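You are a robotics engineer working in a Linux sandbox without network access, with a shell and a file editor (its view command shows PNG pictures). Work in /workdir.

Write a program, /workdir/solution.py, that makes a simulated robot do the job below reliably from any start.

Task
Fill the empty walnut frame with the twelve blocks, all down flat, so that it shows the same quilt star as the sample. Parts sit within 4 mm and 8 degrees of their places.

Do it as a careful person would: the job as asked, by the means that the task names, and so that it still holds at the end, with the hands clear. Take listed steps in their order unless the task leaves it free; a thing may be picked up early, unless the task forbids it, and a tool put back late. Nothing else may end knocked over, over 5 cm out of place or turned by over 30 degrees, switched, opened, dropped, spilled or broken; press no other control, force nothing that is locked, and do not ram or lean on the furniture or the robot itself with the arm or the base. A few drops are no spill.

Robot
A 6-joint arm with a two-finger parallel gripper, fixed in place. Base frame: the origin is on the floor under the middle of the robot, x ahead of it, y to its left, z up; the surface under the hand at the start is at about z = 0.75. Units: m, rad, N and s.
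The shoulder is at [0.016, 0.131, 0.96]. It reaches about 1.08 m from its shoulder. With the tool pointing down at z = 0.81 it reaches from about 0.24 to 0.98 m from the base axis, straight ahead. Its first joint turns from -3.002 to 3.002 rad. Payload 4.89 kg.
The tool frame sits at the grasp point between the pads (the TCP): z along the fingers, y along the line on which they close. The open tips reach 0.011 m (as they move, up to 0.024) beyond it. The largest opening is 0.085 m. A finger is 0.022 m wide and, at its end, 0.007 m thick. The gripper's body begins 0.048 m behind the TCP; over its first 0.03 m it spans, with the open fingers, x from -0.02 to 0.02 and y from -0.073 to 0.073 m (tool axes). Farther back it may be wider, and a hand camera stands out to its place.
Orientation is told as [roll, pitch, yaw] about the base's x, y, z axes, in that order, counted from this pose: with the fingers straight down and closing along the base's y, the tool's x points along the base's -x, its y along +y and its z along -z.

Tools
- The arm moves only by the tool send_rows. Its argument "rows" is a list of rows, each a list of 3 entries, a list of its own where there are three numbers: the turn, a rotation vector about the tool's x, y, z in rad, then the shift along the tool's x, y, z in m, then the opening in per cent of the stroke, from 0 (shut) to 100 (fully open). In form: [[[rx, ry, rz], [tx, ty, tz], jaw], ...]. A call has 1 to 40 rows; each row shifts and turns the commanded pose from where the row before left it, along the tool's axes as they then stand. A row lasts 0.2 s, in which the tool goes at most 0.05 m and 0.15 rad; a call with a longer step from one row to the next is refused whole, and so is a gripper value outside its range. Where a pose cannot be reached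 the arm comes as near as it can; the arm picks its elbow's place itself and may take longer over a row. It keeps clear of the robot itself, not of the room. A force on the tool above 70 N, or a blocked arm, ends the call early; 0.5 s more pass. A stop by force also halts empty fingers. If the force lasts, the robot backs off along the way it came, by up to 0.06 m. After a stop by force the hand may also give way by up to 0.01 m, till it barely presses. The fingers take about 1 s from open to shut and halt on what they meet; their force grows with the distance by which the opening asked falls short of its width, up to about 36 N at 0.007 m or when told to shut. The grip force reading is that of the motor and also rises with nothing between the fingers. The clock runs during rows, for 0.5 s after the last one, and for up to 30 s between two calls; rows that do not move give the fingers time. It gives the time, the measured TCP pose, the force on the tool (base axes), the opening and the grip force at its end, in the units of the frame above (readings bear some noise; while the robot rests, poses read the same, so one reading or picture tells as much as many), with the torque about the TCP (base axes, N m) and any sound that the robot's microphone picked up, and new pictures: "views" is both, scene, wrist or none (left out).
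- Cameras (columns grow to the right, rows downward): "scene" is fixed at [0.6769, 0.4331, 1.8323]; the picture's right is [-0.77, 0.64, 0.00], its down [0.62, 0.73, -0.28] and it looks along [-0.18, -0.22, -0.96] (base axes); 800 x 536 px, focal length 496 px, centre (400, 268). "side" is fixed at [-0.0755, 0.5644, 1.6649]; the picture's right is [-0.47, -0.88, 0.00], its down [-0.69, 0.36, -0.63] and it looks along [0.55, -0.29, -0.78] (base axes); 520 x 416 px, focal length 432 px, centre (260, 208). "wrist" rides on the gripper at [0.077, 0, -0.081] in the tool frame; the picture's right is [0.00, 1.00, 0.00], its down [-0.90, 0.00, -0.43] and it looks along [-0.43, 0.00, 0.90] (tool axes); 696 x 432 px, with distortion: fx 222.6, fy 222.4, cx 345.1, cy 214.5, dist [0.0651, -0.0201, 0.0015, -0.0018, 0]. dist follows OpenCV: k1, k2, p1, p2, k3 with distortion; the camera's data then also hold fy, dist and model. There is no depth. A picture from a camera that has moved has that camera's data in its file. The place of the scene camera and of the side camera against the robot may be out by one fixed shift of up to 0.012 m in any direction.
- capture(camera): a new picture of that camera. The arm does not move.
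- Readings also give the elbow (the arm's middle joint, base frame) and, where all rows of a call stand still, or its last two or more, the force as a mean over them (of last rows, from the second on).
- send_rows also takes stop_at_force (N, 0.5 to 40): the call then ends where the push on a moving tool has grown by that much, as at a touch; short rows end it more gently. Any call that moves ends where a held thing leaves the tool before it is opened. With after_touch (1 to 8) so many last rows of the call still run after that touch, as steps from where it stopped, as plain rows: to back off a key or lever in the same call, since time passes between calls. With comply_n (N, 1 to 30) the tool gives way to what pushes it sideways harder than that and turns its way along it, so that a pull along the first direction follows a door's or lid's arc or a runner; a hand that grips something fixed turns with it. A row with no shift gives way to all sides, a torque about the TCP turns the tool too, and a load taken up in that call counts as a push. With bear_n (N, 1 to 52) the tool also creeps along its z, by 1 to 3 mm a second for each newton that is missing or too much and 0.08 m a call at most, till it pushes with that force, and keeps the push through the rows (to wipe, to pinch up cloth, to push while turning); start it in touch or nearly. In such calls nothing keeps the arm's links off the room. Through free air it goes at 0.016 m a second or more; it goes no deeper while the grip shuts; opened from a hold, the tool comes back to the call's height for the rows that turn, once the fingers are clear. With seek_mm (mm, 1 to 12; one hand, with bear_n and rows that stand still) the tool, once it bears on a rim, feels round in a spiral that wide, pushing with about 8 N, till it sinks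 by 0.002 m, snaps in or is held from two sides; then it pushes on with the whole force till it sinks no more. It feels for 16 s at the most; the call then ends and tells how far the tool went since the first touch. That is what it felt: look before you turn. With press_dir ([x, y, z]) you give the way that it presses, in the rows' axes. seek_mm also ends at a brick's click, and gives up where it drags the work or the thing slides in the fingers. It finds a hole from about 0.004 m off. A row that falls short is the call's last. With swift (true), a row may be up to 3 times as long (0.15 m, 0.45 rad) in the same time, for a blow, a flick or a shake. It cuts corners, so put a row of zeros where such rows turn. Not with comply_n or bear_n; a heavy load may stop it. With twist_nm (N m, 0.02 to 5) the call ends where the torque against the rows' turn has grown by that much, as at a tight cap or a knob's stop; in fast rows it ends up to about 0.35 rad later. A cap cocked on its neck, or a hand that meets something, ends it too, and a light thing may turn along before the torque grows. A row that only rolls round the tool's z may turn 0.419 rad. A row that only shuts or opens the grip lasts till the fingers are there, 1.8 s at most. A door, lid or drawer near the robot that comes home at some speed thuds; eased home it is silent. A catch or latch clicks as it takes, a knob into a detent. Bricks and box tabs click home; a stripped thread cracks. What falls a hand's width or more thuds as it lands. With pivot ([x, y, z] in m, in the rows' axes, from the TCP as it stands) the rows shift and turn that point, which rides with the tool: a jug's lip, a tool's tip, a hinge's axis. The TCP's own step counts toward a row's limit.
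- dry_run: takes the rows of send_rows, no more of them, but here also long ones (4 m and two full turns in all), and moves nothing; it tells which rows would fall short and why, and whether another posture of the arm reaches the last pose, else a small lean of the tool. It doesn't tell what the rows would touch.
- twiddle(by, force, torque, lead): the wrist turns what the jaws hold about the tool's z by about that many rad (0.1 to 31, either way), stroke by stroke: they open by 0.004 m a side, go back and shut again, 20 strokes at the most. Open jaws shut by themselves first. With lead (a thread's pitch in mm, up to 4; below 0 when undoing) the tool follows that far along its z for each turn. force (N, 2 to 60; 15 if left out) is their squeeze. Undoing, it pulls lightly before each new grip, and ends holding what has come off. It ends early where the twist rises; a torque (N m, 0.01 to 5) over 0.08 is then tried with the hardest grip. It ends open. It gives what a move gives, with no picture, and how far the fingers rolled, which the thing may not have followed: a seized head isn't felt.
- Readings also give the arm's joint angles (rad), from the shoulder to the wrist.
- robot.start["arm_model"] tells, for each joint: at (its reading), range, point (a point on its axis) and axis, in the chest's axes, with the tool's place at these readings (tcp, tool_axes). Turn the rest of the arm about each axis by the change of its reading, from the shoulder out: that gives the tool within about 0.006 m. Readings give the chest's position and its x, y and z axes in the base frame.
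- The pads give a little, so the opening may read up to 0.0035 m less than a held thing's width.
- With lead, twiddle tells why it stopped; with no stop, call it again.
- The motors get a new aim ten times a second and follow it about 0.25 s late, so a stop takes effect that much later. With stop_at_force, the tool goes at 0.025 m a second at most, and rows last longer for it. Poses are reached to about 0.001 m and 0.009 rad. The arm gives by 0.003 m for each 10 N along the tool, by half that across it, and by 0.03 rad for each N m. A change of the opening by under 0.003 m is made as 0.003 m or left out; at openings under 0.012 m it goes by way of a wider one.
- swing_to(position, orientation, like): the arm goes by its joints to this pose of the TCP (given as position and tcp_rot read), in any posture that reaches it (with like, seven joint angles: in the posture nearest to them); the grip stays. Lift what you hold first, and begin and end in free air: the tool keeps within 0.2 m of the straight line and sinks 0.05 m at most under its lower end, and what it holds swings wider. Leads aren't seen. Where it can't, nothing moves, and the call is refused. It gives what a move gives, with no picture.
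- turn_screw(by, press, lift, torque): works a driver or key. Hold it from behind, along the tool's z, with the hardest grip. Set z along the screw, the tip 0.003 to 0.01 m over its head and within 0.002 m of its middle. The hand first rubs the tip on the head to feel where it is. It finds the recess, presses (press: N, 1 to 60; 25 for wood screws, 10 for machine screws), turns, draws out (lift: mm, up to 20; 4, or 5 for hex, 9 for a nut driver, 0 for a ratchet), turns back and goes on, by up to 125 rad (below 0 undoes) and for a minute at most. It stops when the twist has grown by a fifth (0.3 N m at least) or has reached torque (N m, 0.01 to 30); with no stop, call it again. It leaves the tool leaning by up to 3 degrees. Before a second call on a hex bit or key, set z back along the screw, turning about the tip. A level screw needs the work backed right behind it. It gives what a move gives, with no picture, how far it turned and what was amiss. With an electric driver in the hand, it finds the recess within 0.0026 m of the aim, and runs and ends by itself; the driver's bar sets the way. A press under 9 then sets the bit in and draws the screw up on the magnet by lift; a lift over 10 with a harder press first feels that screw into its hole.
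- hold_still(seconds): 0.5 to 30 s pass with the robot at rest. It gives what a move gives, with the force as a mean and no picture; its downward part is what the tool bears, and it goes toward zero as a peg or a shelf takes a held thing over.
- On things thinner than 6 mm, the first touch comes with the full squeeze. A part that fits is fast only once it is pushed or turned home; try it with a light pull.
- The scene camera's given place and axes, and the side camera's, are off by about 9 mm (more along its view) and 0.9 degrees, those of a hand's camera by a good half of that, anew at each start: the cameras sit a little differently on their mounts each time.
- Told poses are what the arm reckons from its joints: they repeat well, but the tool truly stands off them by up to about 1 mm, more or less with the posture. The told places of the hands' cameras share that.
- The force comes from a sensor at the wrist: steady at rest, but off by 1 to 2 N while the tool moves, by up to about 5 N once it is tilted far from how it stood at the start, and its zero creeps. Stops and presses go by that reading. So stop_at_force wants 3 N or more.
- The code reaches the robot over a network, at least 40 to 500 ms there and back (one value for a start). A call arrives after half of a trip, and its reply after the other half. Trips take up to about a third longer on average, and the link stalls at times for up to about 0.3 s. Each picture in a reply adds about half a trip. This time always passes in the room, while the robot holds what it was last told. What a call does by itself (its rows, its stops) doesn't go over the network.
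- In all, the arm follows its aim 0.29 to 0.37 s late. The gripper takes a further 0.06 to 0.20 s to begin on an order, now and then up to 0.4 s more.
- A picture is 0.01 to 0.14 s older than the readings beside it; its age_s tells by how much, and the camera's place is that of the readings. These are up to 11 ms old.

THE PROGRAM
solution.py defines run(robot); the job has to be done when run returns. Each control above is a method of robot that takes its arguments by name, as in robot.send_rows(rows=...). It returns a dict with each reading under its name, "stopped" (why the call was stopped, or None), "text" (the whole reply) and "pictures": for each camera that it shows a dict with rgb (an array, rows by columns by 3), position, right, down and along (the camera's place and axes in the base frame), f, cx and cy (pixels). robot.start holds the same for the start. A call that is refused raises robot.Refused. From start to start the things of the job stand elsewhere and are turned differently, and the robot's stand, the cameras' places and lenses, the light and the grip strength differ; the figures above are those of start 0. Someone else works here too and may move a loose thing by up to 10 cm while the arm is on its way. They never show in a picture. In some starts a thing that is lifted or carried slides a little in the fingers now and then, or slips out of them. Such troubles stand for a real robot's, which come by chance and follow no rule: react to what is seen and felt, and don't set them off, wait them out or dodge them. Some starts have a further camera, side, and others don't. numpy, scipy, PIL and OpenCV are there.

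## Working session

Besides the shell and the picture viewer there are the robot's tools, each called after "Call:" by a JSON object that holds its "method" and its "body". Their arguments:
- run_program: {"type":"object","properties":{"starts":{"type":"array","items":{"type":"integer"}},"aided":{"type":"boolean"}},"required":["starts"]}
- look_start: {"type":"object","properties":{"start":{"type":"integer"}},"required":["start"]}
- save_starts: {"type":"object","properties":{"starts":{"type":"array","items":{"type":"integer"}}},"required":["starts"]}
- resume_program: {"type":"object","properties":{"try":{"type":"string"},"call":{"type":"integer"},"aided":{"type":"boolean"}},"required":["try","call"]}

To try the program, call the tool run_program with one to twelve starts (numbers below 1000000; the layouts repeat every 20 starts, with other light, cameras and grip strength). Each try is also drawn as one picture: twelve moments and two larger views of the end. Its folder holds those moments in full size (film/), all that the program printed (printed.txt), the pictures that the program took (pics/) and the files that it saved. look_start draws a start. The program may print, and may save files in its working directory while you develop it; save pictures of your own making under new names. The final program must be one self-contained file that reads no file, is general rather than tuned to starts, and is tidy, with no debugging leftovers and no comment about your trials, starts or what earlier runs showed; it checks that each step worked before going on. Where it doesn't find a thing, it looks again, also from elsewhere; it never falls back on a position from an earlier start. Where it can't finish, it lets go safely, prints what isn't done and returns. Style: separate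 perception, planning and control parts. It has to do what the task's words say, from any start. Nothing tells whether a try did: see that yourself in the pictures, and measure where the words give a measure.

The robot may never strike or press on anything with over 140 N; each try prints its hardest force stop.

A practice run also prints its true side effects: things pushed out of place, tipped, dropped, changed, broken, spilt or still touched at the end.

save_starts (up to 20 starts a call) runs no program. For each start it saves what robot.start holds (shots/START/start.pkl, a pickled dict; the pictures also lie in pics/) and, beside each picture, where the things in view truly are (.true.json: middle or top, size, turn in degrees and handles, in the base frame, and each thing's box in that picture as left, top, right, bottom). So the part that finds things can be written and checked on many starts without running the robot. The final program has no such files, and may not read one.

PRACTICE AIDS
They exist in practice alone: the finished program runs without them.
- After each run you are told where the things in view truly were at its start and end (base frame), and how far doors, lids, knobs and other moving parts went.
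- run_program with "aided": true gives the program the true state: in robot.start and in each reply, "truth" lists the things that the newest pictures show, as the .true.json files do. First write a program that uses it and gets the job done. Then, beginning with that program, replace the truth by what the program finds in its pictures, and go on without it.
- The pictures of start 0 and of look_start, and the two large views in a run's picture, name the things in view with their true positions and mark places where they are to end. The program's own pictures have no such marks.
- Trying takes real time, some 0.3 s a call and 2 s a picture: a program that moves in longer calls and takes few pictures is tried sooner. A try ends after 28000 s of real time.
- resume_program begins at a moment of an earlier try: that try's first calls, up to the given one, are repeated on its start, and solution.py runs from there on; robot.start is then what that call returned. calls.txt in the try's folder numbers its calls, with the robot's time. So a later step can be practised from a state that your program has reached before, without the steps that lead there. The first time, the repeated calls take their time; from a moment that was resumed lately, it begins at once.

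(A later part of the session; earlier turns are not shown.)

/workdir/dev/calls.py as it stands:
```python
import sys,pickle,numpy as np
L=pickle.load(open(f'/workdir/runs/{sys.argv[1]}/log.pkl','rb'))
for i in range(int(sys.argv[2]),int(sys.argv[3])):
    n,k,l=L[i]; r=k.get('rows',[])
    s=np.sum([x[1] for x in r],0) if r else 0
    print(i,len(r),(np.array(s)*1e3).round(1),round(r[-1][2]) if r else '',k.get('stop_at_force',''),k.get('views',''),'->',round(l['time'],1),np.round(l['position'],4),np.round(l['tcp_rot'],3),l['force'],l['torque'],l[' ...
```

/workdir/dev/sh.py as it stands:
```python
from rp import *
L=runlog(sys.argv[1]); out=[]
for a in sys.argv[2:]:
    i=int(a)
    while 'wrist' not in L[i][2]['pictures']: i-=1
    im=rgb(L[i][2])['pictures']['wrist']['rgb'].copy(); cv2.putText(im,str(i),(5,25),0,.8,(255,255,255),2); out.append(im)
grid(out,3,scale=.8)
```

Call:
{"method": "run_program", "body": {"starts": [64,1103,1047,1100,1106,1137,1074,1109]}}

```text
start 64: the program ran to its end; ended at 526 s after 261 calls; force stops 0; side effects: none; picture: runs/022_start64/film.png
truly, at the start (base frame, m): walnut frame middle [0.756, 0.412, 0.76], turned 94.0 degrees; corner block middle [0.788, 0.533, 0.761], turned 179.0 degrees; star point block middle [0.651, 0.672, 0.761], turned -13.0 degrees; star point block middle [0.806, 0.156, 0.761], turned 119.0 degrees; corner block middle [0.705, 0.579, 0.761], turned 7.0 degrees; star point block middle [0.714, 0.082, 0.761], turned 124.0 degrees; star point block middle [0.804, 0.264, 0.761], turned -116.0 degrees; corner block middle [0.68, 0.022, 0.761], turned -102.0 degrees; star point block middle [0.683, 0.262, 0.761], turned 44.0 degrees; star point block middle [0.786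, 0.595, 0.761], turned 3.0 degrees; corner block middle [0.644, 0.581, 0.761], turned 124.0 degrees; star point block middle [0.712, 0.652, 0.761], turned 31.0 degrees; star point block middle [0.824, 0.027, 0.761], turned -122.0 degrees
truly, at the end (base frame, m): walnut frame middle [0.757, 0.412, 0.76], turned 94.0 degrees; corner block middle [0.813, 0.363, 0.773], turned -176.0 degrees; star point block middle [0.808, 0.434, 0.773], turned -86.0 degrees; star point block middle [0.772, 0.466, 0.773], turned 95.0 degrees; corner block middle [0.708, 0.356, 0.773], turned 3.0 degrees; star point block middle [0.779, 0.361, 0.773], turned -176.0 degrees; star point block middle [0.704, 0.426, 0.773], turned -176.0 degrees; corner block middle [0.806, 0.469, 0.773], turned -86.0 degrees; star point block middle [0.706, 0.39, 0.773], turned 93.0 degrees; star point block middle [0.81, 0.398, 0.773], turned 4.0 degrees; corner block middle [0.701, 0.461, 0.773], turned 94.0 degrees; star point block middle [0.737, 0.464, 0.773], turned 4.0 degrees; star point block middle [0.743, 0.359, 0.773], turned -87.0 degrees; badge back middle [0.92, 0.39, 0.753], turned -90.0 degrees; badge front middle [0.92, 0.47, 0.754], turned -90.0 degrees; badge back middle [0.98, 0.39, 0.753], turned -90.0 degrees
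truly, parts that move: roller embosser folder turns from 0 (shut) to 110 (open) degrees: -0 at the start, -0 to -0 on the way, -0 at the end; roller embosser plate slides from 0 (shut) to 250 (open) mm: 0 at the start, 0 to 0 on the way, 0 at the end
Done: the frame shows the star.

start 1103: the program ran to its end; ended at 804 s after 319 calls; force stops 0; side effects: none; picture: runs/022_start1103/film.png
truly, at the start (base frame, m): walnut frame middle [0.63, 0.28, 0.76], turned -90.0 degrees; corner block middle [0.568, 0.528, 0.761], turned 36.0 degrees; star point block middle [0.501, 0.294, 0.761], turned -179.0 degrees; star point block middle [0.614, 0.068, 0.761], turned 11.0 degrees; corner block middle [0.686, 0.422, 0.761], turned 173.0 degrees; star point block middle [0.702, 0.036, 0.762], turned 60.0 degrees; star point block middle [0.546, 0.062, 0.761], turned -69.0 degrees; corner block middle [0.596, 0.146, 0.761], turned 177.0 degrees; star point block middle [0.49, 0.127, 0.761], turned -3.0 degrees; star point block middle [0.576, 0.424, 0.761], turned -150.0 degrees; corner block middle [0.51, 0.473, 0.761], turned 90.0 degrees; star point block middle [0.698, 0.51, 0.761], turned 37.0 degrees; star point block middle [0.761, -0.11, 0.761], turned 105.0 degrees; badge front middle [0.77, 0.37, 0.754], turned -90.0 degrees; badge back middle [0.77, 0.29, 0.753], turned -90.0 degrees; finished sample middle [0.605, 0.681, 0.827], turned -60.0 degrees
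truly, at the end (base frame, m): walnut frame middle [0.63, 0.28, 0.76], turned -90.0 degrees; corner block middle [0.682, 0.333, 0.773], turned 0.0 degrees; star point block middle [0.578, 0.262, 0.773], turned 90.0 degrees; star point block middle [0.647, 0.332, 0.773], turned 90.0 degrees; corner block middle [0.576, 0.333, 0.773], turned -180.0 degrees; star point block middle [0.648, 0.228, 0.773], turned 180.0 degrees; star point block middle [0.682, 0.261, 0.773], turned 0.0 degrees; corner block middle [0.577, 0.227, 0.773], turned -180.0 degrees; star point block middle [0.611, 0.333, 0.773], turned 0.0 degrees; star point block middle [0.577, 0.297, 0.773], turned 180.0 degrees; corner block middle [0.682, 0.227, 0.773], turned 90.0 degrees; star point block middle [0.682, 0.297, 0.773], turned -91.0 degrees; star point block middle [0.613, 0.228, 0.773], turned -90.0 degrees; badge back middle [0.77, 0.29, 0.753], turned -90.0 degrees; badge front middle [0.77, 0.37, 0.754], turned -90.0 degrees; plain card middle [0.8, 0.18, 0.75], turned -90.0 degrees
truly, parts that move: roller embosser folder turns from 0 (shut) to 110 (open) degrees: -0 at the start, -0 to -0 on the way, -0 at the end; roller embosser plate slides from 0 (shut) to 250 (open) mm: 0 at the start, 0 to 0 on the way, 0 at the end
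Trying again, as a red block has slipped from the fingers.
Trying again, as the fingers have not got hold of a red block.
Trying again, as a red block has slipped from the fingers.
Done: the frame shows the star.

start 1047: the program ran to its end; ended at 604 s after 302 calls; force stops 0; side effects: none; picture: runs/022_start1047/film.png
truly, at the start (base frame, m): walnut frame middle [0.734, 0.355, 0.76], turned -90.0 degrees; corner block middle [0.716, 0.191, 0.761], turned -118.0 degrees; star point block middle [0.764, 0.553, 0.761], turned -117.0 degrees; star point block middle [0.605, 0.334, 0.761], turned -43.0 degrees; corner block middle [0.618, 0.526, 0.761], turned 168.0 degrees; star point block middle [0.805, -0.056, 0.761], turned -93.0 degrees; star point block middle [0.787, 0.084, 0.761], turned 64.0 degrees; corner block middle [0.645, 0.127, 0.761], turned 84.0 degrees; star point block middle [0.868, 0.034, 0.761], turned -108.0 degrees; star point block middle [0.679, 0.483, 0.761], turned -60.0 degrees; corner block middle [0.582, 0.429, 0.761], turned -18.0 degrees; star point block middle [0.711, 0.615, 0.761], turned -26.0 degrees; star point block middle [0.741, -0.032, 0.761], turned -76.0 degrees; thank you stamp middle [0.86, -0.26, 0.783], turned -90.0 degrees; roller embosser folder middle [0.95, -0.093, 0.8], turned to -0.0 degrees (shut 0.0, open 110.0)
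truly, at the end (base frame, m): walnut frame middle [0.734, 0.354, 0.76], turned -90.0 degrees; corner block middle [0.681, 0.407, 0.773], turned -90.0 degrees; star point block middle [0.681, 0.337, 0.773], turned 90.0 degrees; star point block middle [0.715, 0.301, 0.773], turned -90.0 degrees; corner block middle [0.787, 0.301, 0.773], turned -180.0 degrees; star point block middle [0.786, 0.372, 0.773], turned -89.0 degrees; star point block middle [0.752, 0.407, 0.773], turned 90.0 degrees; corner block middle [0.787, 0.407, 0.773], turned 90.0 degrees; star point block middle [0.718, 0.407, 0.773], turned 0.0 degrees; star point block middle [0.681, 0.372, 0.773], turned 180.0 degrees; corner block middle [0.681, 0.301, 0.773], turned 0.0 degrees; star point block middle [0.751, 0.301, 0.773], turned -180.0 degrees; star point block middle [0.787, 0.336, 0.773], turned 0.0 degrees; badge back middle [0.87, 0.34, 0.753], turned -90.0 degrees; badge front middle [0.87, 0.42, 0.754], turned -90.0 degrees; badge back middle [0.93, 0.34, 0.753], turned -90.0 degrees
truly, parts that move: roller embosser folder turns from 0 (shut) to 110 (open) degrees: -0 at the start, -0 to -0 on the way, -0 at the end; roller embosser plate slides from 0 (shut) to 250 (open) mm: 0 at the start, 0 to 0 on the way, 0 at the end
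Done: the frame shows the star.

start 1100: the program ran to its end; ended at 691 s after 295 calls; force stops 0; side effects: none; picture: runs/022_start1100/film.png
truly, at the start (base frame, m): walnut frame middle [0.58, 0.23, 0.76], turned -90.0 degrees; corner block middle [0.635, 0.356, 0.761], turned -146.0 degrees; star point block middle [0.509, 0.525, 0.761], turned -12.0 degrees; star point block middle [0.66, -0.156, 0.761], turned -122.0 degrees; corner block middle [0.545, 0.372, 0.761], turned 19.0 degrees; star point block middle [0.558, 0.037, 0.761], turned -116.0 degrees; star point block middle [0.556, -0.097, 0.761], turned 126.0 degrees; corner block middle [0.55, -0.201, 0.761], turned -176.0 degrees; star point block middle [0.461, 0.095, 0.761], turned 174.0 degrees; star point block middle [0.44, 0.491, 0.761], turned -69.0 degrees; corner block middle [0.478, 0.387, 0.761], turned 57.0 degrees; star point block middle [0.592, 0.46, 0.761], turned 129.0 degrees; star point block middle [0.486, -0.147, 0.761], turned 147.0 degrees; thank you stamp middle [0.71, -0.36, 0.783], turned -90.0 degrees; handmade stamp middle [0.77, -0.36, 0.783], turned -90.0 degrees; roller embosser folder middle [0.8, -0.193, 0.8], turned to -0.0 degrees (shut 0.0, open 110.0)
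truly, at the end (base frame, m): walnut frame middle [0.527, 0.234, 0.76], turned -92.0 degrees; corner block middle [0.476, 0.289, 0.773], turned -92.0 degrees; star point block middle [0.511, 0.287, 0.773], turned -2.0 degrees; star point block middle [0.579, 0.216, 0.773], turned -2.0 degrees; corner block middle [0.473, 0.183, 0.773], turned -2.0 degrees; star point block middle [0.544, 0.181, 0.773], turned 178.0 degrees; star point block middle [0.476, 0.254, 0.773], turned 178.0 degrees; corner block middle [0.582, 0.286, 0.773], turned 178.0 degrees; star point block middle [0.474, 0.218, 0.773], turned 88.0 degrees; star point block middle [0.507, 0.182, 0.773], turned -92.0 degrees; corner block middle [0.578, 0.179, 0.773], turned 88.0 degrees; star point block middle [0.58, 0.251, 0.773], turned -91.0 degrees; star point block middle [0.548, 0.286, 0.773], turned 88.0 degrees; badge back middle [0.72, 0.24, 0.753], turned -90.0 degrees; badge front middle [0.72, 0.32, 0.754], turned -90.0 degrees; plain card middle [0.75, 0.13, 0.75], turned -90.0 degrees
truly, parts that move: roller embosser folder turns from 0 (shut) to 110 (open) degrees: -0 at the start, -0 to -0 on the way, -0 at the end; roller embosser plate slides from 0 (shut) to 250 (open) mm: 0 at the start, 0 to 0 on the way, 0 at the end
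Trying again, as a red block has slipped from the fingers.
Done: the frame shows the star.

start 1106: the program ran to its end; ended at 627 s after 306 calls; force stops 0; side effects: none; picture: runs/022_start1106/film.png
truly, at the start (base frame, m): walnut frame middle [0.601, 0.375, 0.76], turned 0.0 degrees; corner block middle [0.784, 0.287, 0.762], turned 169.0 degrees; star point block middle [0.546, 0.598, 0.761], turned -101.0 degrees; star point block middle [0.662, 0.005, 0.761], turned 157.0 degrees; corner block middle [0.638, 0.524, 0.761], turned -136.0 degrees; star point block middle [0.742, 0.347, 0.761], turned -98.0 degrees; star point block middle [0.746, 0.015, 0.761], turned 77.0 degrees; corner block middle [0.729, 0.193, 0.761], turned -167.0 degrees; star point block middle [0.604, 0.192, 0.761], turned -174.0 degrees; star point block middle [0.557, 0.697, 0.761], turned 38.0 degrees; corner block middle [0.739, 0.5, 0.761], turned -56.0 degrees; star point block middle [0.73, 0.674, 0.761], turned 162.0 degrees; star point block middle [0.617, 0.122, 0.761], turned -115.0 degrees
truly, at the end (base frame, m): walnut frame middle [0.601, 0.375, 0.76], turned 0.0 degrees; corner block middle [0.653, 0.428, 0.773], turned 90.0 degrees; star point block middle [0.619, 0.322, 0.773], turned 179.0 degrees; star point block middle [0.548, 0.392, 0.773], turned 180.0 degrees; corner block middle [0.548, 0.428, 0.773], turned 180.0 degrees; star point block middle [0.584, 0.427, 0.773], turned 0.0 degrees; star point block middle [0.653, 0.356, 0.773], turned 0.0 degrees; corner block middle [0.654, 0.321, 0.773], turned 180.0 degrees; star point block middle [0.548, 0.357, 0.773], turned 90.0 degrees; star point block middle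 [0.618, 0.427, 0.773], turned 90.0 degrees; corner block middle [0.548, 0.322, 0.773], turned -90.0 degrees; star point block middle [0.653, 0.391, 0.773], turned -90.0 degrees; star point block middle [0.583, 0.322, 0.773], turned -90.0 degrees; badge back middle [0.82, 0.39, 0.753], turned -90.0 degrees; badge front middle [0.82, 0.47, 0.754], turned -90.0 degrees; plain card middle [0.85, 0.293, 0.75], turned -78.0 degrees
truly, parts that move: roller embosser folder turns from 0 (shut) to 110 (open) degrees: -0 at the start, -0 to -0 on the way, -0 at the end; roller embosser plate slides from 0 (shut) to 250 (open) mm: 0 at the start, 0 to 0 on the way, 0 at the end
Done: the frame shows the star.

start 1137: the program ran to its end; ended at 600 s after 270 calls; force stops 0; side effects: none; picture: runs/022_start1137/film.png
truly, at the start (base frame, m): walnut frame middle [0.698, 0.263, 0.76], turned 75.0 degrees; corner block middle [0.737, 0.465, 0.761], turned 67.0 degrees; star point block middle [0.728, 0.527, 0.761], turned 9.0 degrees; star point block middle [0.688, 0.007, 0.761], turned -134.0 degrees; corner block middle [0.803, 0.472, 0.761], turned -63.0 degrees; star point block middle [0.686, -0.094, 0.761], turned -168.0 degrees; star point block middle [0.793, 0.092, 0.761], turned 121.0 degrees; corner block middle [0.664, 0.114, 0.761], turned -75.0 degrees; star point block middle [0.601, 0.103, 0.761], turned -116.0 degrees; star point block middle [0.726, 0.61, 0.761], turned 22.0 degrees; corner block middle [0.654, 0.403, 0.761], turned -145.0 degrees; star point block middle [0.638, 0.499, 0.761], turned -168.0 degrees; star point block middle [0.793, -0.008, 0.761], turned -56.0 degrees
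truly, at the end (base frame, m): walnut frame middle [0.698, 0.263, 0.76], turned 75.0 degrees; corner block middle [0.735, 0.199, 0.773], turned 75.0 degrees; star point block middle [0.693, 0.318, 0.773], turned -15.0 degrees; star point block middle [0.667, 0.216, 0.773], turned -105.0 degrees; corner block middle [0.763, 0.3, 0.773], turned -105.0 degrees; star point block middle [0.754, 0.267, 0.773], turned -105.0 degrees; star point block middle [0.652, 0.294, 0.773], turned 165.0 degrees; corner block middle [0.66, 0.327, 0.773], turned -105.0 degrees; star point block middle [0.643, 0.26, 0.773], turned 75.0 degrees; star point block middle [0.744, 0.232, 0.773], turned -15.0 degrees; corner block middle [0.633, 0.226, 0.773], turned 165.0 degrees; star point block middle [0.702, 0.207, 0.773], turned 165.0 degrees; star point block middle [0.729, 0.309, 0.773], turned 75.0 degrees; badge back middle [0.87, 0.29, 0.753], turned -90.0 degrees; plain card middle [0.9, 0.18, 0.75], turned -90.0 degrees; badge front middle [0.87, 0.37, 0.754], turned -90.0 degrees
truly, parts that move: roller embosser folder turns from 0 (shut) to 110 (open) degrees: -0 at the start, -0 to -0 on the way, -0 at the end; roller embosser plate slides from 0 (shut) to 250 (open) mm: 0 at the start, 0 to 0 on the way, 0 at the end
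Done: the frame shows the star.

start 1074: the program ran to its end; ended at 560 s after 277 calls; force stops 0; side effects: none; picture: runs/022_start1074/film.png
truly, at the start (base frame, m): walnut frame middle [0.678, 0.246, 0.76], turned -94.0 degrees; corner block middle [0.531, 0.216, 0.761], turned -106.0 degrees; star point block middle [0.591, 0.538, 0.761], turned -30.0 degrees; star point block middle [0.602, -0.169, 0.761], turned 168.0 degrees; corner block middle [0.568, 0.463, 0.761], turned -174.0 degrees; star point block middle [0.63, 0.074, 0.761], turned 92.0 degrees; star point block middle [0.665, -0.117, 0.761], turned 109.0 degrees; corner block middle [0.654, 0.009, 0.761], turned 116.0 degrees; star point block middle [0.56, 0.122, 0.761], turned 104.0 degrees; star point block middle [0.573, 0.387, 0.761], turned -115.0 degrees; corner block middle [0.626, 0.458, 0.761], turned 117.0 degrees; star point block middle [0.641, 0.38, 0.761], turned -117.0 degrees; star point block middle [0.744, 0.029, 0.761], turned -175.0 degrees
truly, at the end (base frame, m): walnut frame middle [0.678, 0.246, 0.76], turned -94.0 degrees; corner block middle [0.621, 0.198, 0.773], turned -94.0 degrees; star point block middle [0.664, 0.3, 0.773], turned -4.0 degrees; star point block middle [0.656, 0.195, 0.773], turned -94.0 degrees; corner block middle [0.726, 0.19, 0.773], turned 176.0 degrees; star point block middle [0.732, 0.261, 0.773], turned -94.0 degrees; star point block middle [0.728, 0.226, 0.773], turned -4.0 degrees; corner block middle [0.735, 0.295, 0.773], turned 86.0 degrees; star point block middle [0.623, 0.232, 0.773], turned 86.0 degrees; star point block middle [0.626, 0.267, 0.773], turned 176.0 degrees; corner block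 middle [0.629, 0.303, 0.773], turned 85.0 degrees; star point block middle [0.692, 0.193, 0.773], turned 176.0 degrees; star point block middle [0.7, 0.298, 0.773], turned 86.0 degrees; badge back middle [0.82, 0.24, 0.753], turned -90.0 degrees; badge front middle [0.82, 0.32, 0.754], turned -90.0 degrees; plain card middle [0.85, 0.13, 0.75], turned -90.0 degrees
truly, parts that move: roller embosser folder turns from 0 (shut) to 110 (open) degrees: -0 at the start, -0 to -0 on the way, -0 at the end; roller embosser plate slides from 0 (shut) to 250 (open) mm: 0 at the start, 0 to 0 on the way, 0 at the end
Trying again, as the fingers have not got hold of a yellow block.
Done: the frame shows the star.

start 1109: the program ran to its end; ended at 622 s after 287 calls; force stops 0; side effects: none; picture: runs/022_start1109/film.png
truly, at the start (base frame, m): walnut frame middle [0.694, 0.343, 0.76], turned 6.0 degrees; corner block middle [0.764, 0.584, 0.761], turned 0.0 degrees; star point block middle [0.759, 0.526, 0.761], turned 83.0 degrees; star point block middle [0.847, 0.214, 0.762], turned -156.0 degrees; corner block middle [0.642, 0.591, 0.761], turned 93.0 degrees; star point block middle [0.704, 0.032, 0.761], turned 27.0 degrees; star point block middle [0.75, 0.204, 0.761], turned -107.0 degrees; corner block middle [0.738, 0.141, 0.761], turned -32.0 degrees; star point block middle [0.631, 0.196, 0.761], turned 134.0 degrees; star point block middle [0.768, 0.469, 0.761], turned -101.0 degrees; corner block middle [0.584, 0.515, 0.761], turned -86.0 degrees; star point block middle [0.669, 0.515, 0.761], turned 60.0 degrees; star point block middle [0.784, 0.031, 0.761], turned 114.0 degrees
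truly, at the end (base frame, m): walnut frame middle [0.694, 0.343, 0.76], turned 6.0 degrees; corner block middle [0.741, 0.402, 0.773], turned 6.0 degrees; star point block middle [0.743, 0.368, 0.773], turned -83.0 degrees; star point block middle [0.748, 0.333, 0.773], turned 6.0 degrees; corner block middle [0.752, 0.297, 0.773], turned 96.0 degrees; star point block middle [0.671, 0.394, 0.773], turned 6.0 degrees; star point block middle [0.64, 0.355, 0.773], turned -173.0 degrees; corner block middle [0.635, 0.39, 0.773], turned 6.0 degrees; star point block middle [0.644, 0.319, 0.773], turned 97.0 degrees; star point block middle [0.682, 0.289, 0.773], turned -84.0 degrees; corner block middle [0.647, 0.285, 0.773], turned -83.0 degrees; star point block middle [0.718, 0.293, 0.773], turned -173.0 degrees; star point block middle [0.707, 0.398, 0.773], turned 96.0 degrees; badge back middle [0.87, 0.34, 0.753], turned -90.0 degrees; badge front middle [0.87, 0.42, 0.754], turned -90.0 degrees; plain card middle [0.9, 0.23, 0.75], turned -90.0 degrees
truly, parts that move: roller embosser folder turns from 0 (shut) to 110 (open) degrees: -0 at the start, -0 to -0 on the way, -0 at the end; roller embosser plate slides from 0 (shut) to 250 (open) mm: 0 at the start, 0 to 0 on the way, 0 at the end
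Trying again, as the fingers have not got hold of a red block.
Done: the frame shows the star.
```

```bash
cd /workdir && python3 dev/summ.py 022 | grep -v " way " | cut -c1-170; ls runs/022_start1103/film
```

```text
== 022_start1047 [303] cpu 70
   [12] cal 5 0.98
   [225] plan teal [ 0.803 -0.058  0.761] None [-0.03  0.    0.05  1.51]
   [250] frame [-0.   1.6  0. ]
   [258] plan teal [0.867 0.032 0.761] None [-0.33  0.35  0.05  1.5 ]
   [264] free teal [0.867 0.033 0.762] [-0.01 -0.06  1.  ] 1.38 1.36 [0.84 2.03 0.7 ]
   [264] plan teal [0.867 0.033 0.761] None [-0.32  0.35  0.05  1.5 ]
  final ok
== 022_start1074 [278] cpu 59
   [12] cal 5 1.0
   [90] missed 0.0209 None [ 0.  -0.1 -0.2]
   [92] trouble the fingers have not got hold of a yellow block
   [98] free yellow [ 0.575 -0.042  0.761] [-0.01  0.01  1.  ] 0.89 0.88 [0.55 1.42 0.54]
  final ok
== 022_start1100 [296] cpu 73
   [22] cal 5 0.93
   [74] placed True 0.61
   [220] held [-2.3  0.   0. ] False
   [220] frame [-1.2  0.8  0. ]
   [232] plan red [ 0.66  -0.155  0.761] (1.5, -0.5) [-0.56  0.17  0.05  0.21]
   [242] trouble a red block has slipped from the fingers
   [250] free red [ 0.632 -0.103  0.762] [-0.06 -0.06  1.  ] 1.37 1.33 [0.9  1.97 0.65]
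   [271] plan teal [0.509 0.527 0.761] (-0.5, 1.5) [-0.2   0.17  0.05  0.21]
  final ok
== 022_start1103 [320] cpu 83
   [12] cal 5 0.92
   [39] balked at [-0.6 -0.3  7.1] [0.1, 0.01, 0.0]
   [46] balked at [-0.   0.1  7.6] [-0.1, 0.02, 0.01]
   [124] trouble a red block has slipped from the fingers
   [132] free red [0.575 0.385 0.762] [-0.03 -0.03  1.  ] 1.03 1.01 [0.61 1.79 0.52]
   [213] missed 0.0208 None [ 0.4 -0.3  0.2]
   [215] trouble the fingers have not got hold of a red block
   [221] free red [0.502 0.001 0.762] [-0.04  0.02  1.  ] 1.37 1.36 [0.87 1.99 0.65]
   [249] trouble a red block has slipped from the fingers
   [257] free red [0.52  0.026 0.762] [-0.04 -0.02 -1.  ] 1.38 1.37 [0.88 1.95 0.65]
   [275] plan teal [0.699 0.51  0.761] (1.5, 0.5) [0.66 0.17 0.04 0.21]
   [294] plan red [ 0.761 -0.112  0.761] (-0.5, -1.5) [-2.9   0.52  0.05  0.21]
  final ok
== 022_start1106 [307] cpu 95
   [12] cal 5 0.85
   [47] unsure yellow False [0.18 0.95 0.3 ]
   [53] recheck (-1.5, -1.5) [-0.2 -8.7  0. ] False
   [53] free yellow [0.637 0.523 0.761] [0.   0.04 1.  ] 0.75 0.75 [0.23 0.63 0.57]
   [56] unsure yellow True [0.16 0.93 0.32]
   [85] track 0.73 [600.4 373.9] 0.46
   [90] balked at [-0.9 -0.5  6.3] [0.03, -0.06, -0.01]
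   [93] track 0.73 [600.4 373.9] -0.9
   [93] frame [-1.3 -1.2  0. ]
   [226] plan teal [0.742 0.346 0.761] (-0.5, 1.5) [1.43 0.35 0.05 0.12]
   [255] held [-2.3 -0.9  0. ] False
   [268] plan teal [0.73  0.674 0.761] (1.5, 0.5) [-0.3   0.35  0.05  0.11]
   [274] free teal [0.73  0.673 0.761] [ 0.01 -0.03 -1.  ] 1.36 1.35 [0.82 1.9  0.68]
   [274] plan teal [0.73  0.673 0.761] (1.5, 0.5) [-0.3   0.35  0.04  0.11]
   [283] held [-1.   0.4  2. ] False
   [283] frame [-0.8  1.5  0. ]
   [288] floor False [-1.1  0.  -1.2] [-0.6, -1.1, 4.3]
  final ok
== 022_start1109 [288] cpu 85
   [12] cal 5 0.85
   [24] prepared ['y', 'y', 'y', 'y', 'r', 'r', 'r', 't', 't', 't', 't'] [ 0.0017 -0.0018  0.0007  0.0019 -0.0075  0.0043] [0.98 1.02 1.08]
   [79] track 0.73 [692.7 343.6] 6.67
   [87] plan yellow [0.764 0.585 0.761] (1.5, 1.5) [0.01 0.17 0.05 0.11]
   [130] missed 0.048 stopped in row 9: the force on the tool changed by as much as was asked; the commanded pose now lies on the row's line, as far along as the tool got
   [132] trouble the fingers have not got hold of a red block
   [138] recheck (-1.5, -1.5) [ -8.8 -22.3   0. ] False
   [138] free red [0.768 0.47  0.761] [-0.   -0.02  1.  ] 1.38 1.37 [0.87 2.08 0.62]
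   [138] free red [0.861 0.422 0.768] [-0.59  0.   -0.81] 0.26 0.22 [0.09 0.99 0.21]
   [138] around [0.767 0.469 0.77 ] red None
   [144] free red [0.865 0.423 0.763] [-0.08 -0.07 -0.99] 0.15 0.13 [0.   0.99 0.18]
   [144] around [0.767 0.469 0.77 ] red None
   [211] frame [-1.2  0.9  0. ]
   [219] track 0.7 [693.4 344.4] 6.69
   [230] frame [ 1.3 -0.4  0. ]
   [238] plan red [0.768 0.47  0.761] (-0.5, -1.5) [-0.19  0.35  0.04  0.21]
   [262] free red [0.797 0.269 0.815] [-0.03 -1.   -0.08] 0.33 -0.29 [0.17 1.09 0.17]
   [262] around [0.694 0.344 0.77 ] red None
  final ok
== 022_start1137 [271] cpu 57
   [12] cal 5 0.92
   [35] held [-2.  -0.1  0. ] False
   [133] held [-2.  -0.1  0. ] False
   [229] frame [-0.4  1.2  0. ]
   [243] plan red [0.725 0.61  0.761] (1.5, -0.5) [-1.19  0.35  0.05  0.11]
  final ok
== 022_start64 [262] cpu 57
   [12] cal 5 0.88
   [156] floor True [-0.8 -0.   2.1] [-2.5, -0.9, 1.3]
   [219] plan teal [0.712 0.653 0.761] (-0.5, 1.5) [0.54 0.17 0.05 0.21]
   [237] plan red [0.787 0.596 0.761] (1.5, -0.5) [-1.51  0.17  0.05  0.11]
  final ok
00_0s.png
01_23s.png
02_58s.png
03_106s.png
04_151s.png
05_189s.png
06_264s.png
07_331s.png
08_459s.png
09_568s.png
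10_741s.png
11_804s.png
```

View /workdir/runs/022_start1103/film.png

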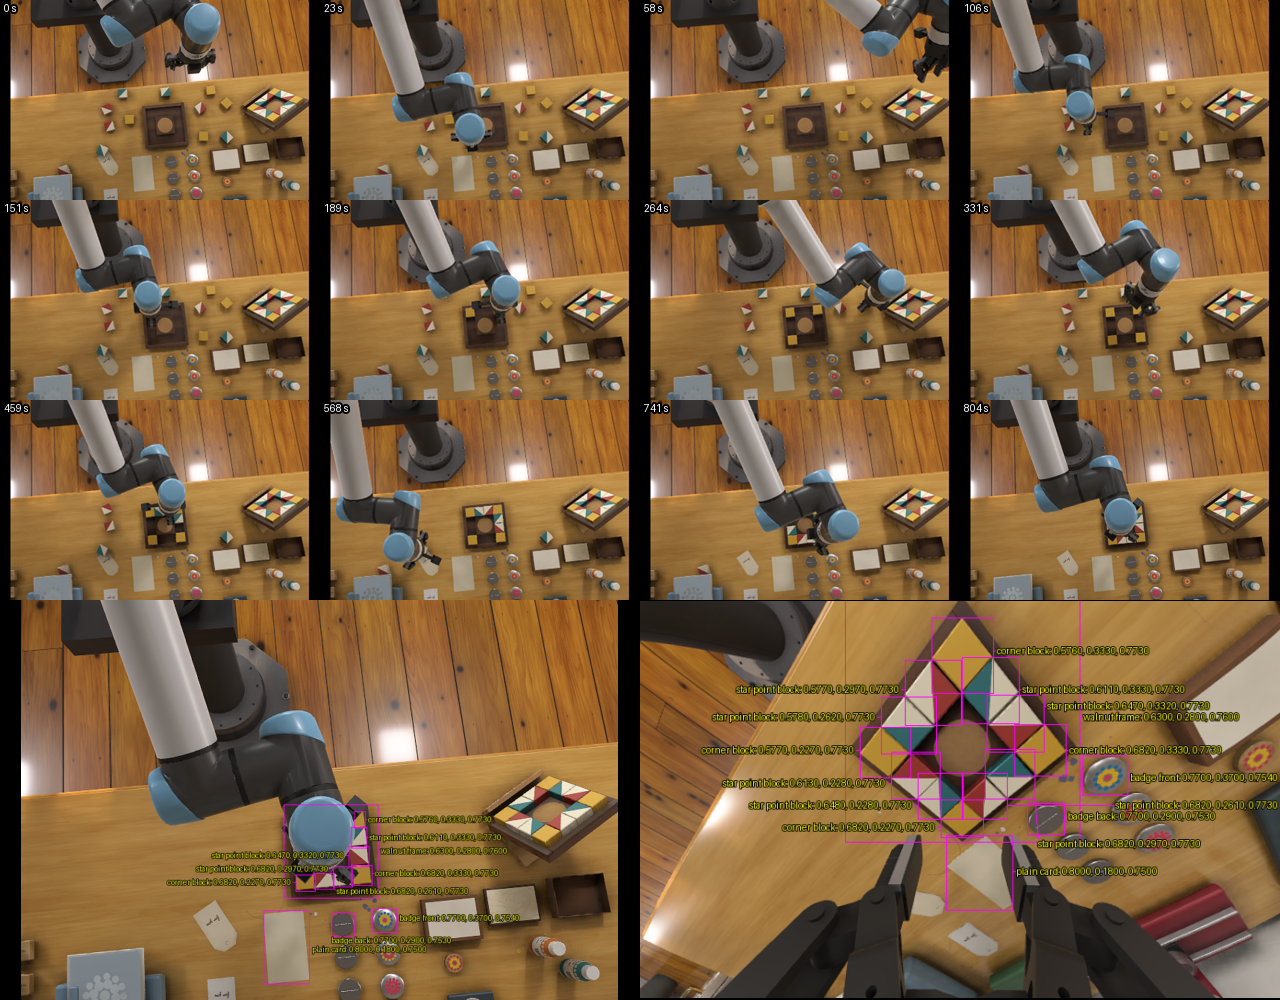

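```bash
cd /workdir/dev && sed -n '1,200p' ../runs/022_start1109/notes.txt | awk -F'[][]' '$2>=120 && $2<=146' | cut -c1-200; python3 sh.py 022_start1106 46 84 92; cp c.png c2.png; python3 sh.py 022_start1109 127 133 137; python3 -c "
import cv2,numpy as np
cv2.imwrite('c.png',np.vstack([cv2.imread('c2.png'),cv2.imread('c.png')]))"; python3 calls.py 022_start1109 124 132
```

```text
[120] in [-0.6  0.4  2.8] [0.1, 0.4, 0.8]
[122] floor True [ 0.2 -0.1  0.1] [-0.8, 0.2, 0.8]
[125] track 1.0 [693.9 344.2] 6.35
[125] placed True 1.0
[125] plan red [0.768 0.471 0.761] (-1.5, 0.5) [2.96 0.   0.05 0.11]
[130] missed 0.048 stopped in row 9: the force on the tool changed by as much as was asked; the commanded pose now lies on the row's line, as far along as the tool got [0.5 0.  1.3]
[132] trouble the fingers have not got hold of a red block
[138] track 0.9 [693.5 343.9] 6.31
[138] recheck (-1.5, 1.5) [-0.6  0.2  0. ] False
[138] recheck (1.5, 1.5) [0.3 0.4 0. ] True
[138] recheck (-1.5, -0.5) [-0.  -1.3  0. ] True
[138] recheck (-1.5, -1.5) [ -8.8 -22.3   0. ] False
[138] recheck (1.5, -1.5) [1.1 0.7 0. ] True
[138] free red [0.768 0.47  0.761] [-0.   -0.02  1.  ] 1.38 1.37 [0.87 2.08 0.62]
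[138] around [0.767 0.469 0.77 ] red (array([0.7676, 0.4698, 0.761 ]), array([0., 0., 1.]))
[138] free red [0.861 0.422 0.768] [-0.59  0.   -0.81] 0.26 0.22 [0.09 0.99 0.21]
[138] around [0.767 0.469 0.77 ] red None
[144] free red [0.865 0.423 0.763] [-0.08 -0.07 -0.99] 0.15 0.13 [0.   0.99 0.18]
[144] around [0.767 0.469 0.77 ] red None
[144] plan teal [0.668 0.517 0.761] (0.5, -1.5) [-2.1   0.    0.05  0.11]
124 1 [0. 0. 0.] 56  wrist -> 265.1 [0.6437 0.3193 0.8647] [ 0.002  0.    -1.456] [-0.1, 0.1, -0.1] [-0.02, 0.0, 0.01] 0.048 0.0  
125 1 [0. 0. 0.] 56   -> 268.4 [0.6437 0.3193 0.8647] [ 0.002  0.    -1.456] [0.1, -0.1, -0.2] [0.01, 0.03, 0.02] 0.048 0.1  
126 35 [-70.   14.2  11.1] 56   -> 276.2 [0.7681 0.4705 0.8547] [ 0.000e+00 -1.000e-03  2.951e+00] [-0.6, -0.7, 0.6] [0.08, -0.09, 0.03] 0.048 0.1  
127 1 [0. 0. 0.] 56  wrist -> 277.1 [0.7681 0.4704 0.8548] [ 0.000e+00 -1.000e-03  2.951e+00] [-0.1, -0.6, 0.3] [0.07, -0.02, 0.03] 0.048 0.1  
128 10 [-0.8  1.1 46.1] 56 4.0  -> 280.3 [0.7671 0.4701 0.8093] [ 0.000e+00 -1.000e-03  2.951e+00] [-0.1, 0.6, 0.7] [-0.07, -0.02, 0.04] 0.048 0.0  
129 9 [ 0. -0. 25.] 56 4.0  -> 283.0 [0.7665 0.4696 0.785 ] [ 2.000e-03 -1.000e-03  2.951e+00] [0.7, -0.4, 1.4] [0.03, 0.06, 0.01] 0.048 0.0 stopped in row 9: the force on the tool  
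130 1 [0. 0. 0.] 56   -> 284.0 [0.7665 0.4696 0.7851] [ 0.000e+00 -1.000e-03  2.951e+00] [0.0, -0.4, 1.0] [0.04, 0.01, 0.0] 0.048 0.1  
131 5 [  0.5   0.  -68.6] 56   -> 285.8 [0.7673 0.4693 0.8537] [ 0.000e+00 -1.000e-03  2.951e+00] [-0.6, -0.5, -0.2] [0.05, -0.1, 0.0] 0.048 0.0  
```

View /workdir/dev/c.png

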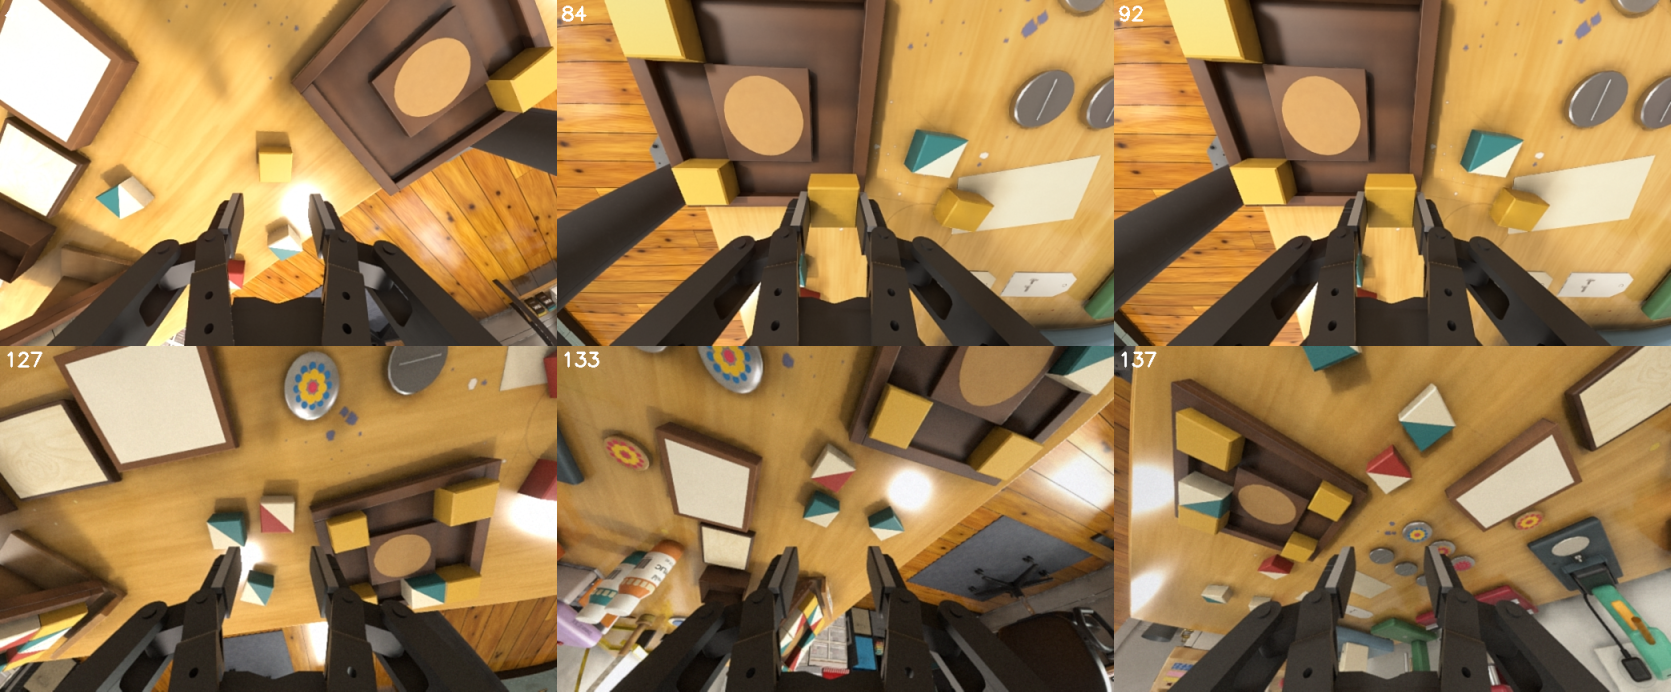

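Call:
{"method": "run_program", "body": {"starts": [69,70,71,72,73,74,75,76,77,78,79,80]}}

```text
start 69: the simulator could not run this start; take another

start 70: the simulator could not run this start; take another

start 71: the simulator could not run this start; take another

start 72: the simulator could not run this start; take another

start 73: the program ran to its end; ended at 700 s after 291 calls; force stops 0; side effects: none; picture: runs/023_start73/film.png
truly, at the start (base frame, m): walnut frame middle [0.78, 0.31, 0.76], turned -1.0 degrees; corner block middle [0.837, 0.434, 0.761], turned -15.0 degrees; star point block middle [0.687, 0.478, 0.761], turned -167.0 degrees; star point block middle [0.802, 0.155, 0.761], turned -152.0 degrees; corner block middle [0.775, 0.609, 0.761], turned 173.0 degrees; star point block middle [0.892, -0.087, 0.761], turned -112.0 degrees; star point block middle [0.729, 0.157, 0.761], turned -161.0 degrees; corner block middle [0.694, 0.061, 0.761], turned -138.0 degrees; star point block middle [0.676, -0.013, 0.761], turned 1.0 degrees; star point block middle [0.643, 0.383, 0.761], turned 109.0 degrees; corner block middle [0.759, 0.482, 0.761], turned -71.0 degrees; star point block middle [0.789, 0.547, 0.761], turned -154.0 degrees; star point block middle [0.827, -0.082, 0.761], turned 152.0 degrees
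truly, at the end (base frame, m): walnut frame middle [0.78, 0.31, 0.76], turned -1.0 degrees; corner block middle [0.726, 0.258, 0.773], turned -91.0 degrees; star point block middle [0.727, 0.295, 0.773], turned 89.0 degrees; star point block middle [0.832, 0.29, 0.773], turned 0.0 degrees; corner block middle [0.834, 0.362, 0.773], turned 89.0 degrees; star point block middle [0.833, 0.327, 0.773], turned -91.0 degrees; star point block middle [0.728, 0.33, 0.773], turned 179.0 degrees; corner block middle [0.831, 0.256, 0.773], turned 179.0 degrees; star point block middle [0.763, 0.363, 0.773], turned -1.0 degrees; star point block middle [0.8, 0.362, 0.773], turned 90.0 degrees; corner block middle [0.728, 0.364, 0.773], turned -92.0 degrees; star point block middle [0.797, 0.258, 0.773], turned 179.0 degrees; star point block middle [0.762, 0.258, 0.773], turned -91.0 degrees; badge back middle [0.92, 0.29, 0.753], turned -90.0 degrees; badge front middle [0.92, 0.37, 0.754], turned -90.0 degrees; badge back middle [0.98, 0.29, 0.753], turned -90.0 degrees
truly, parts that move: roller embosser folder turns from 0 (shut) to 110 (open) degrees: -0 at the start, -0 to -0 on the way, -0 at the end; roller embosser plate slides from 0 (shut) to 250 (open) mm: 0 at the start, 0 to 0 on the way, 0 at the end
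Done: the frame shows the star.

start 74: the simulator could not run this start; take another

start 75: the simulator could not run this start; take another

start 76: the simulator could not run this start; take another

start 77: the simulator could not run this start; take another

start 78: the simulator could not run this start; take another

start 79: the simulator could not run this start; take another

start 80: the simulator could not run this start; take another
```

```bash
cd /workdir; free -m; df -h /workdir /tmp | cat; ps aux --sort=-rss | head -8 | cut -c1-160; ls -d runs/023*; du -sh runs shots; for d in runs/023*; do echo $d $(ls $d | tr '\n' ' '); done; python3 dev/summ.py 023 | grep -v " way " | cut -c1-170
```

```text
               total        used        free      shared  buff/cache   available
Mem:            3984         311        3713          13         167        3672
Swap:              0           0           0
Filesystem      Size  Used Avail Use% Mounted on
/dev/vda        252G  4.4G   77G   6% /
/dev/vda        252G  4.4G   77G   6% /
USER       PID %CPU %MEM    VSZ   RSS TTY      STAT START   TIME COMMAND
root         1  0.4  0.2  62444 11912 ?        S<Ll 06:26   1:37 /process_api --firecracker-init --addr 0.0.0.0:2024 --max-ws-buffer-size 32768 --block-local-co
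agent    16104  100  0.1   7112  4232 ?        R    13:05   0:00 ps aux --sort=-rss
agent    16097  0.0  0.0   6196  3472 ?        S    13:05   0:00 bash /dev/fd/3
agent      440  0.0  0.0   6196  3448 ?        Ss   06:26   0:00 bash /dev/fd/3
agent    16106  0.0  0.0   7696  3396 ?        S    13:05   0:00 cut -c1-160
agent    16105  0.0  0.0   7696  3232 ?        S    13:05   0:00 head -8
runs/023_start69
runs/023_start70
runs/023_start71
runs/023_start72
runs/023_start73
runs/023_start74
runs/023_start75
runs/023_start76
runs/023_start77
runs/023_start78
runs/023_start79
runs/023_start80
2.0G	runs
755M	shots
runs/023_start69 pics printed.txt solution.py
runs/023_start70 pics printed.txt solution.py
runs/023_start71 pics printed.txt solution.py
runs/023_start72 pics printed.txt solution.py
runs/023_start73 calls.txt cases.pkl film film.png held.pkl log.pkl notes.txt pics printed.txt solution.py
runs/023_start74 pics printed.txt solution.py
runs/023_start75 pics printed.txt solution.py
runs/023_start76 pics printed.txt solution.py
runs/023_start77 pics printed.txt solution.py
runs/023_start78 pics printed.txt solution.py
runs/023_start79 pics printed.txt solution.py
runs/023_start80 pics printed.txt solution.py
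== 023_start73 [292] cpu 115
   [12] cal 5 0.87
   [55] held [-2.3  0.3  0. ] False
   [59] balked at [0.4 0.5 6.8] [0.08, 0.04, 0.01]
   [81] track 0.7 [780.2 310.7] -1.72
   [81] frame [-1.1 -1.3  0. ]
   [90] plan yellow [0.775 0.61  0.761] (1.5, 1.5) [1.44 0.17 0.05 0.11]
   [206] plan teal [0.789 0.549 0.761] (0.5, -1.5) [0.47 0.17 0.05 0.11]
   [249] plan teal [ 0.894 -0.087  0.761] None [-0.4   0.35  0.05  1.52]
   [255] free teal [ 0.894 -0.087  0.762] [-0.07 -0.02 -1.  ] 1.41 1.38 [0.89 1.95 0.7 ]
   [255] plan teal [ 0.894 -0.087  0.761] None [-0.4   0.35  0.05  1.52]
   [277] frame [-1.6  0.4  0. ]
  final ok
```

```bash
cd /workdir && for d in runs/023*; do echo $d $(ls $d/pics | wc -l) "$(head -c 200 $d/printed.txt)" $(stat -c %y $d/solution.py | cut -c12-19) $(stat -c %y $d/pics/$(ls -t $d/pics | head -1) | cut -c12-19); done; for d in runs/022*; do echo $d $(ls $d/pics | wc -l) $(stat -c %y $d/solution.py | cut -c12-19) $(stat -c %y $d/film.png | cut -c12-19); done
```

```text
runs/023_start69 28  12:39:40 00:00:00
runs/023_start70 28  12:39:48 00:00:00
runs/023_start71 28  12:39:47 00:00:00
runs/023_start72 28  12:40:17 00:00:00
runs/023_start73 114 Done: the frame shows the star. 12:40:24 00:00:00
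runs/023_start74 28  12:39:07 00:00:00
runs/023_start75 28  12:39:46 00:00:00
runs/023_start76 28  12:40:25 00:00:00
runs/023_start77 28  12:39:10 00:00:00
runs/023_start78 28  12:39:10 00:00:00
runs/023_start79 28  12:39:11 00:00:00
runs/023_start80 28  12:40:25 00:00:00
runs/022_start1047 114 12:22:42 00:00:00
runs/022_start1074 114 12:22:11 00:00:00
runs/022_start1100 124 12:22:09 00:00:00
runs/022_start1103 134 12:22:08 00:00:00
runs/022_start1106 122 12:22:46 00:00:00
runs/022_start1109 124 12:22:43 00:00:00
runs/022_start1137 106 12:22:09 00:00:00
runs/022_start64 106 12:22:44 00:00:00
```

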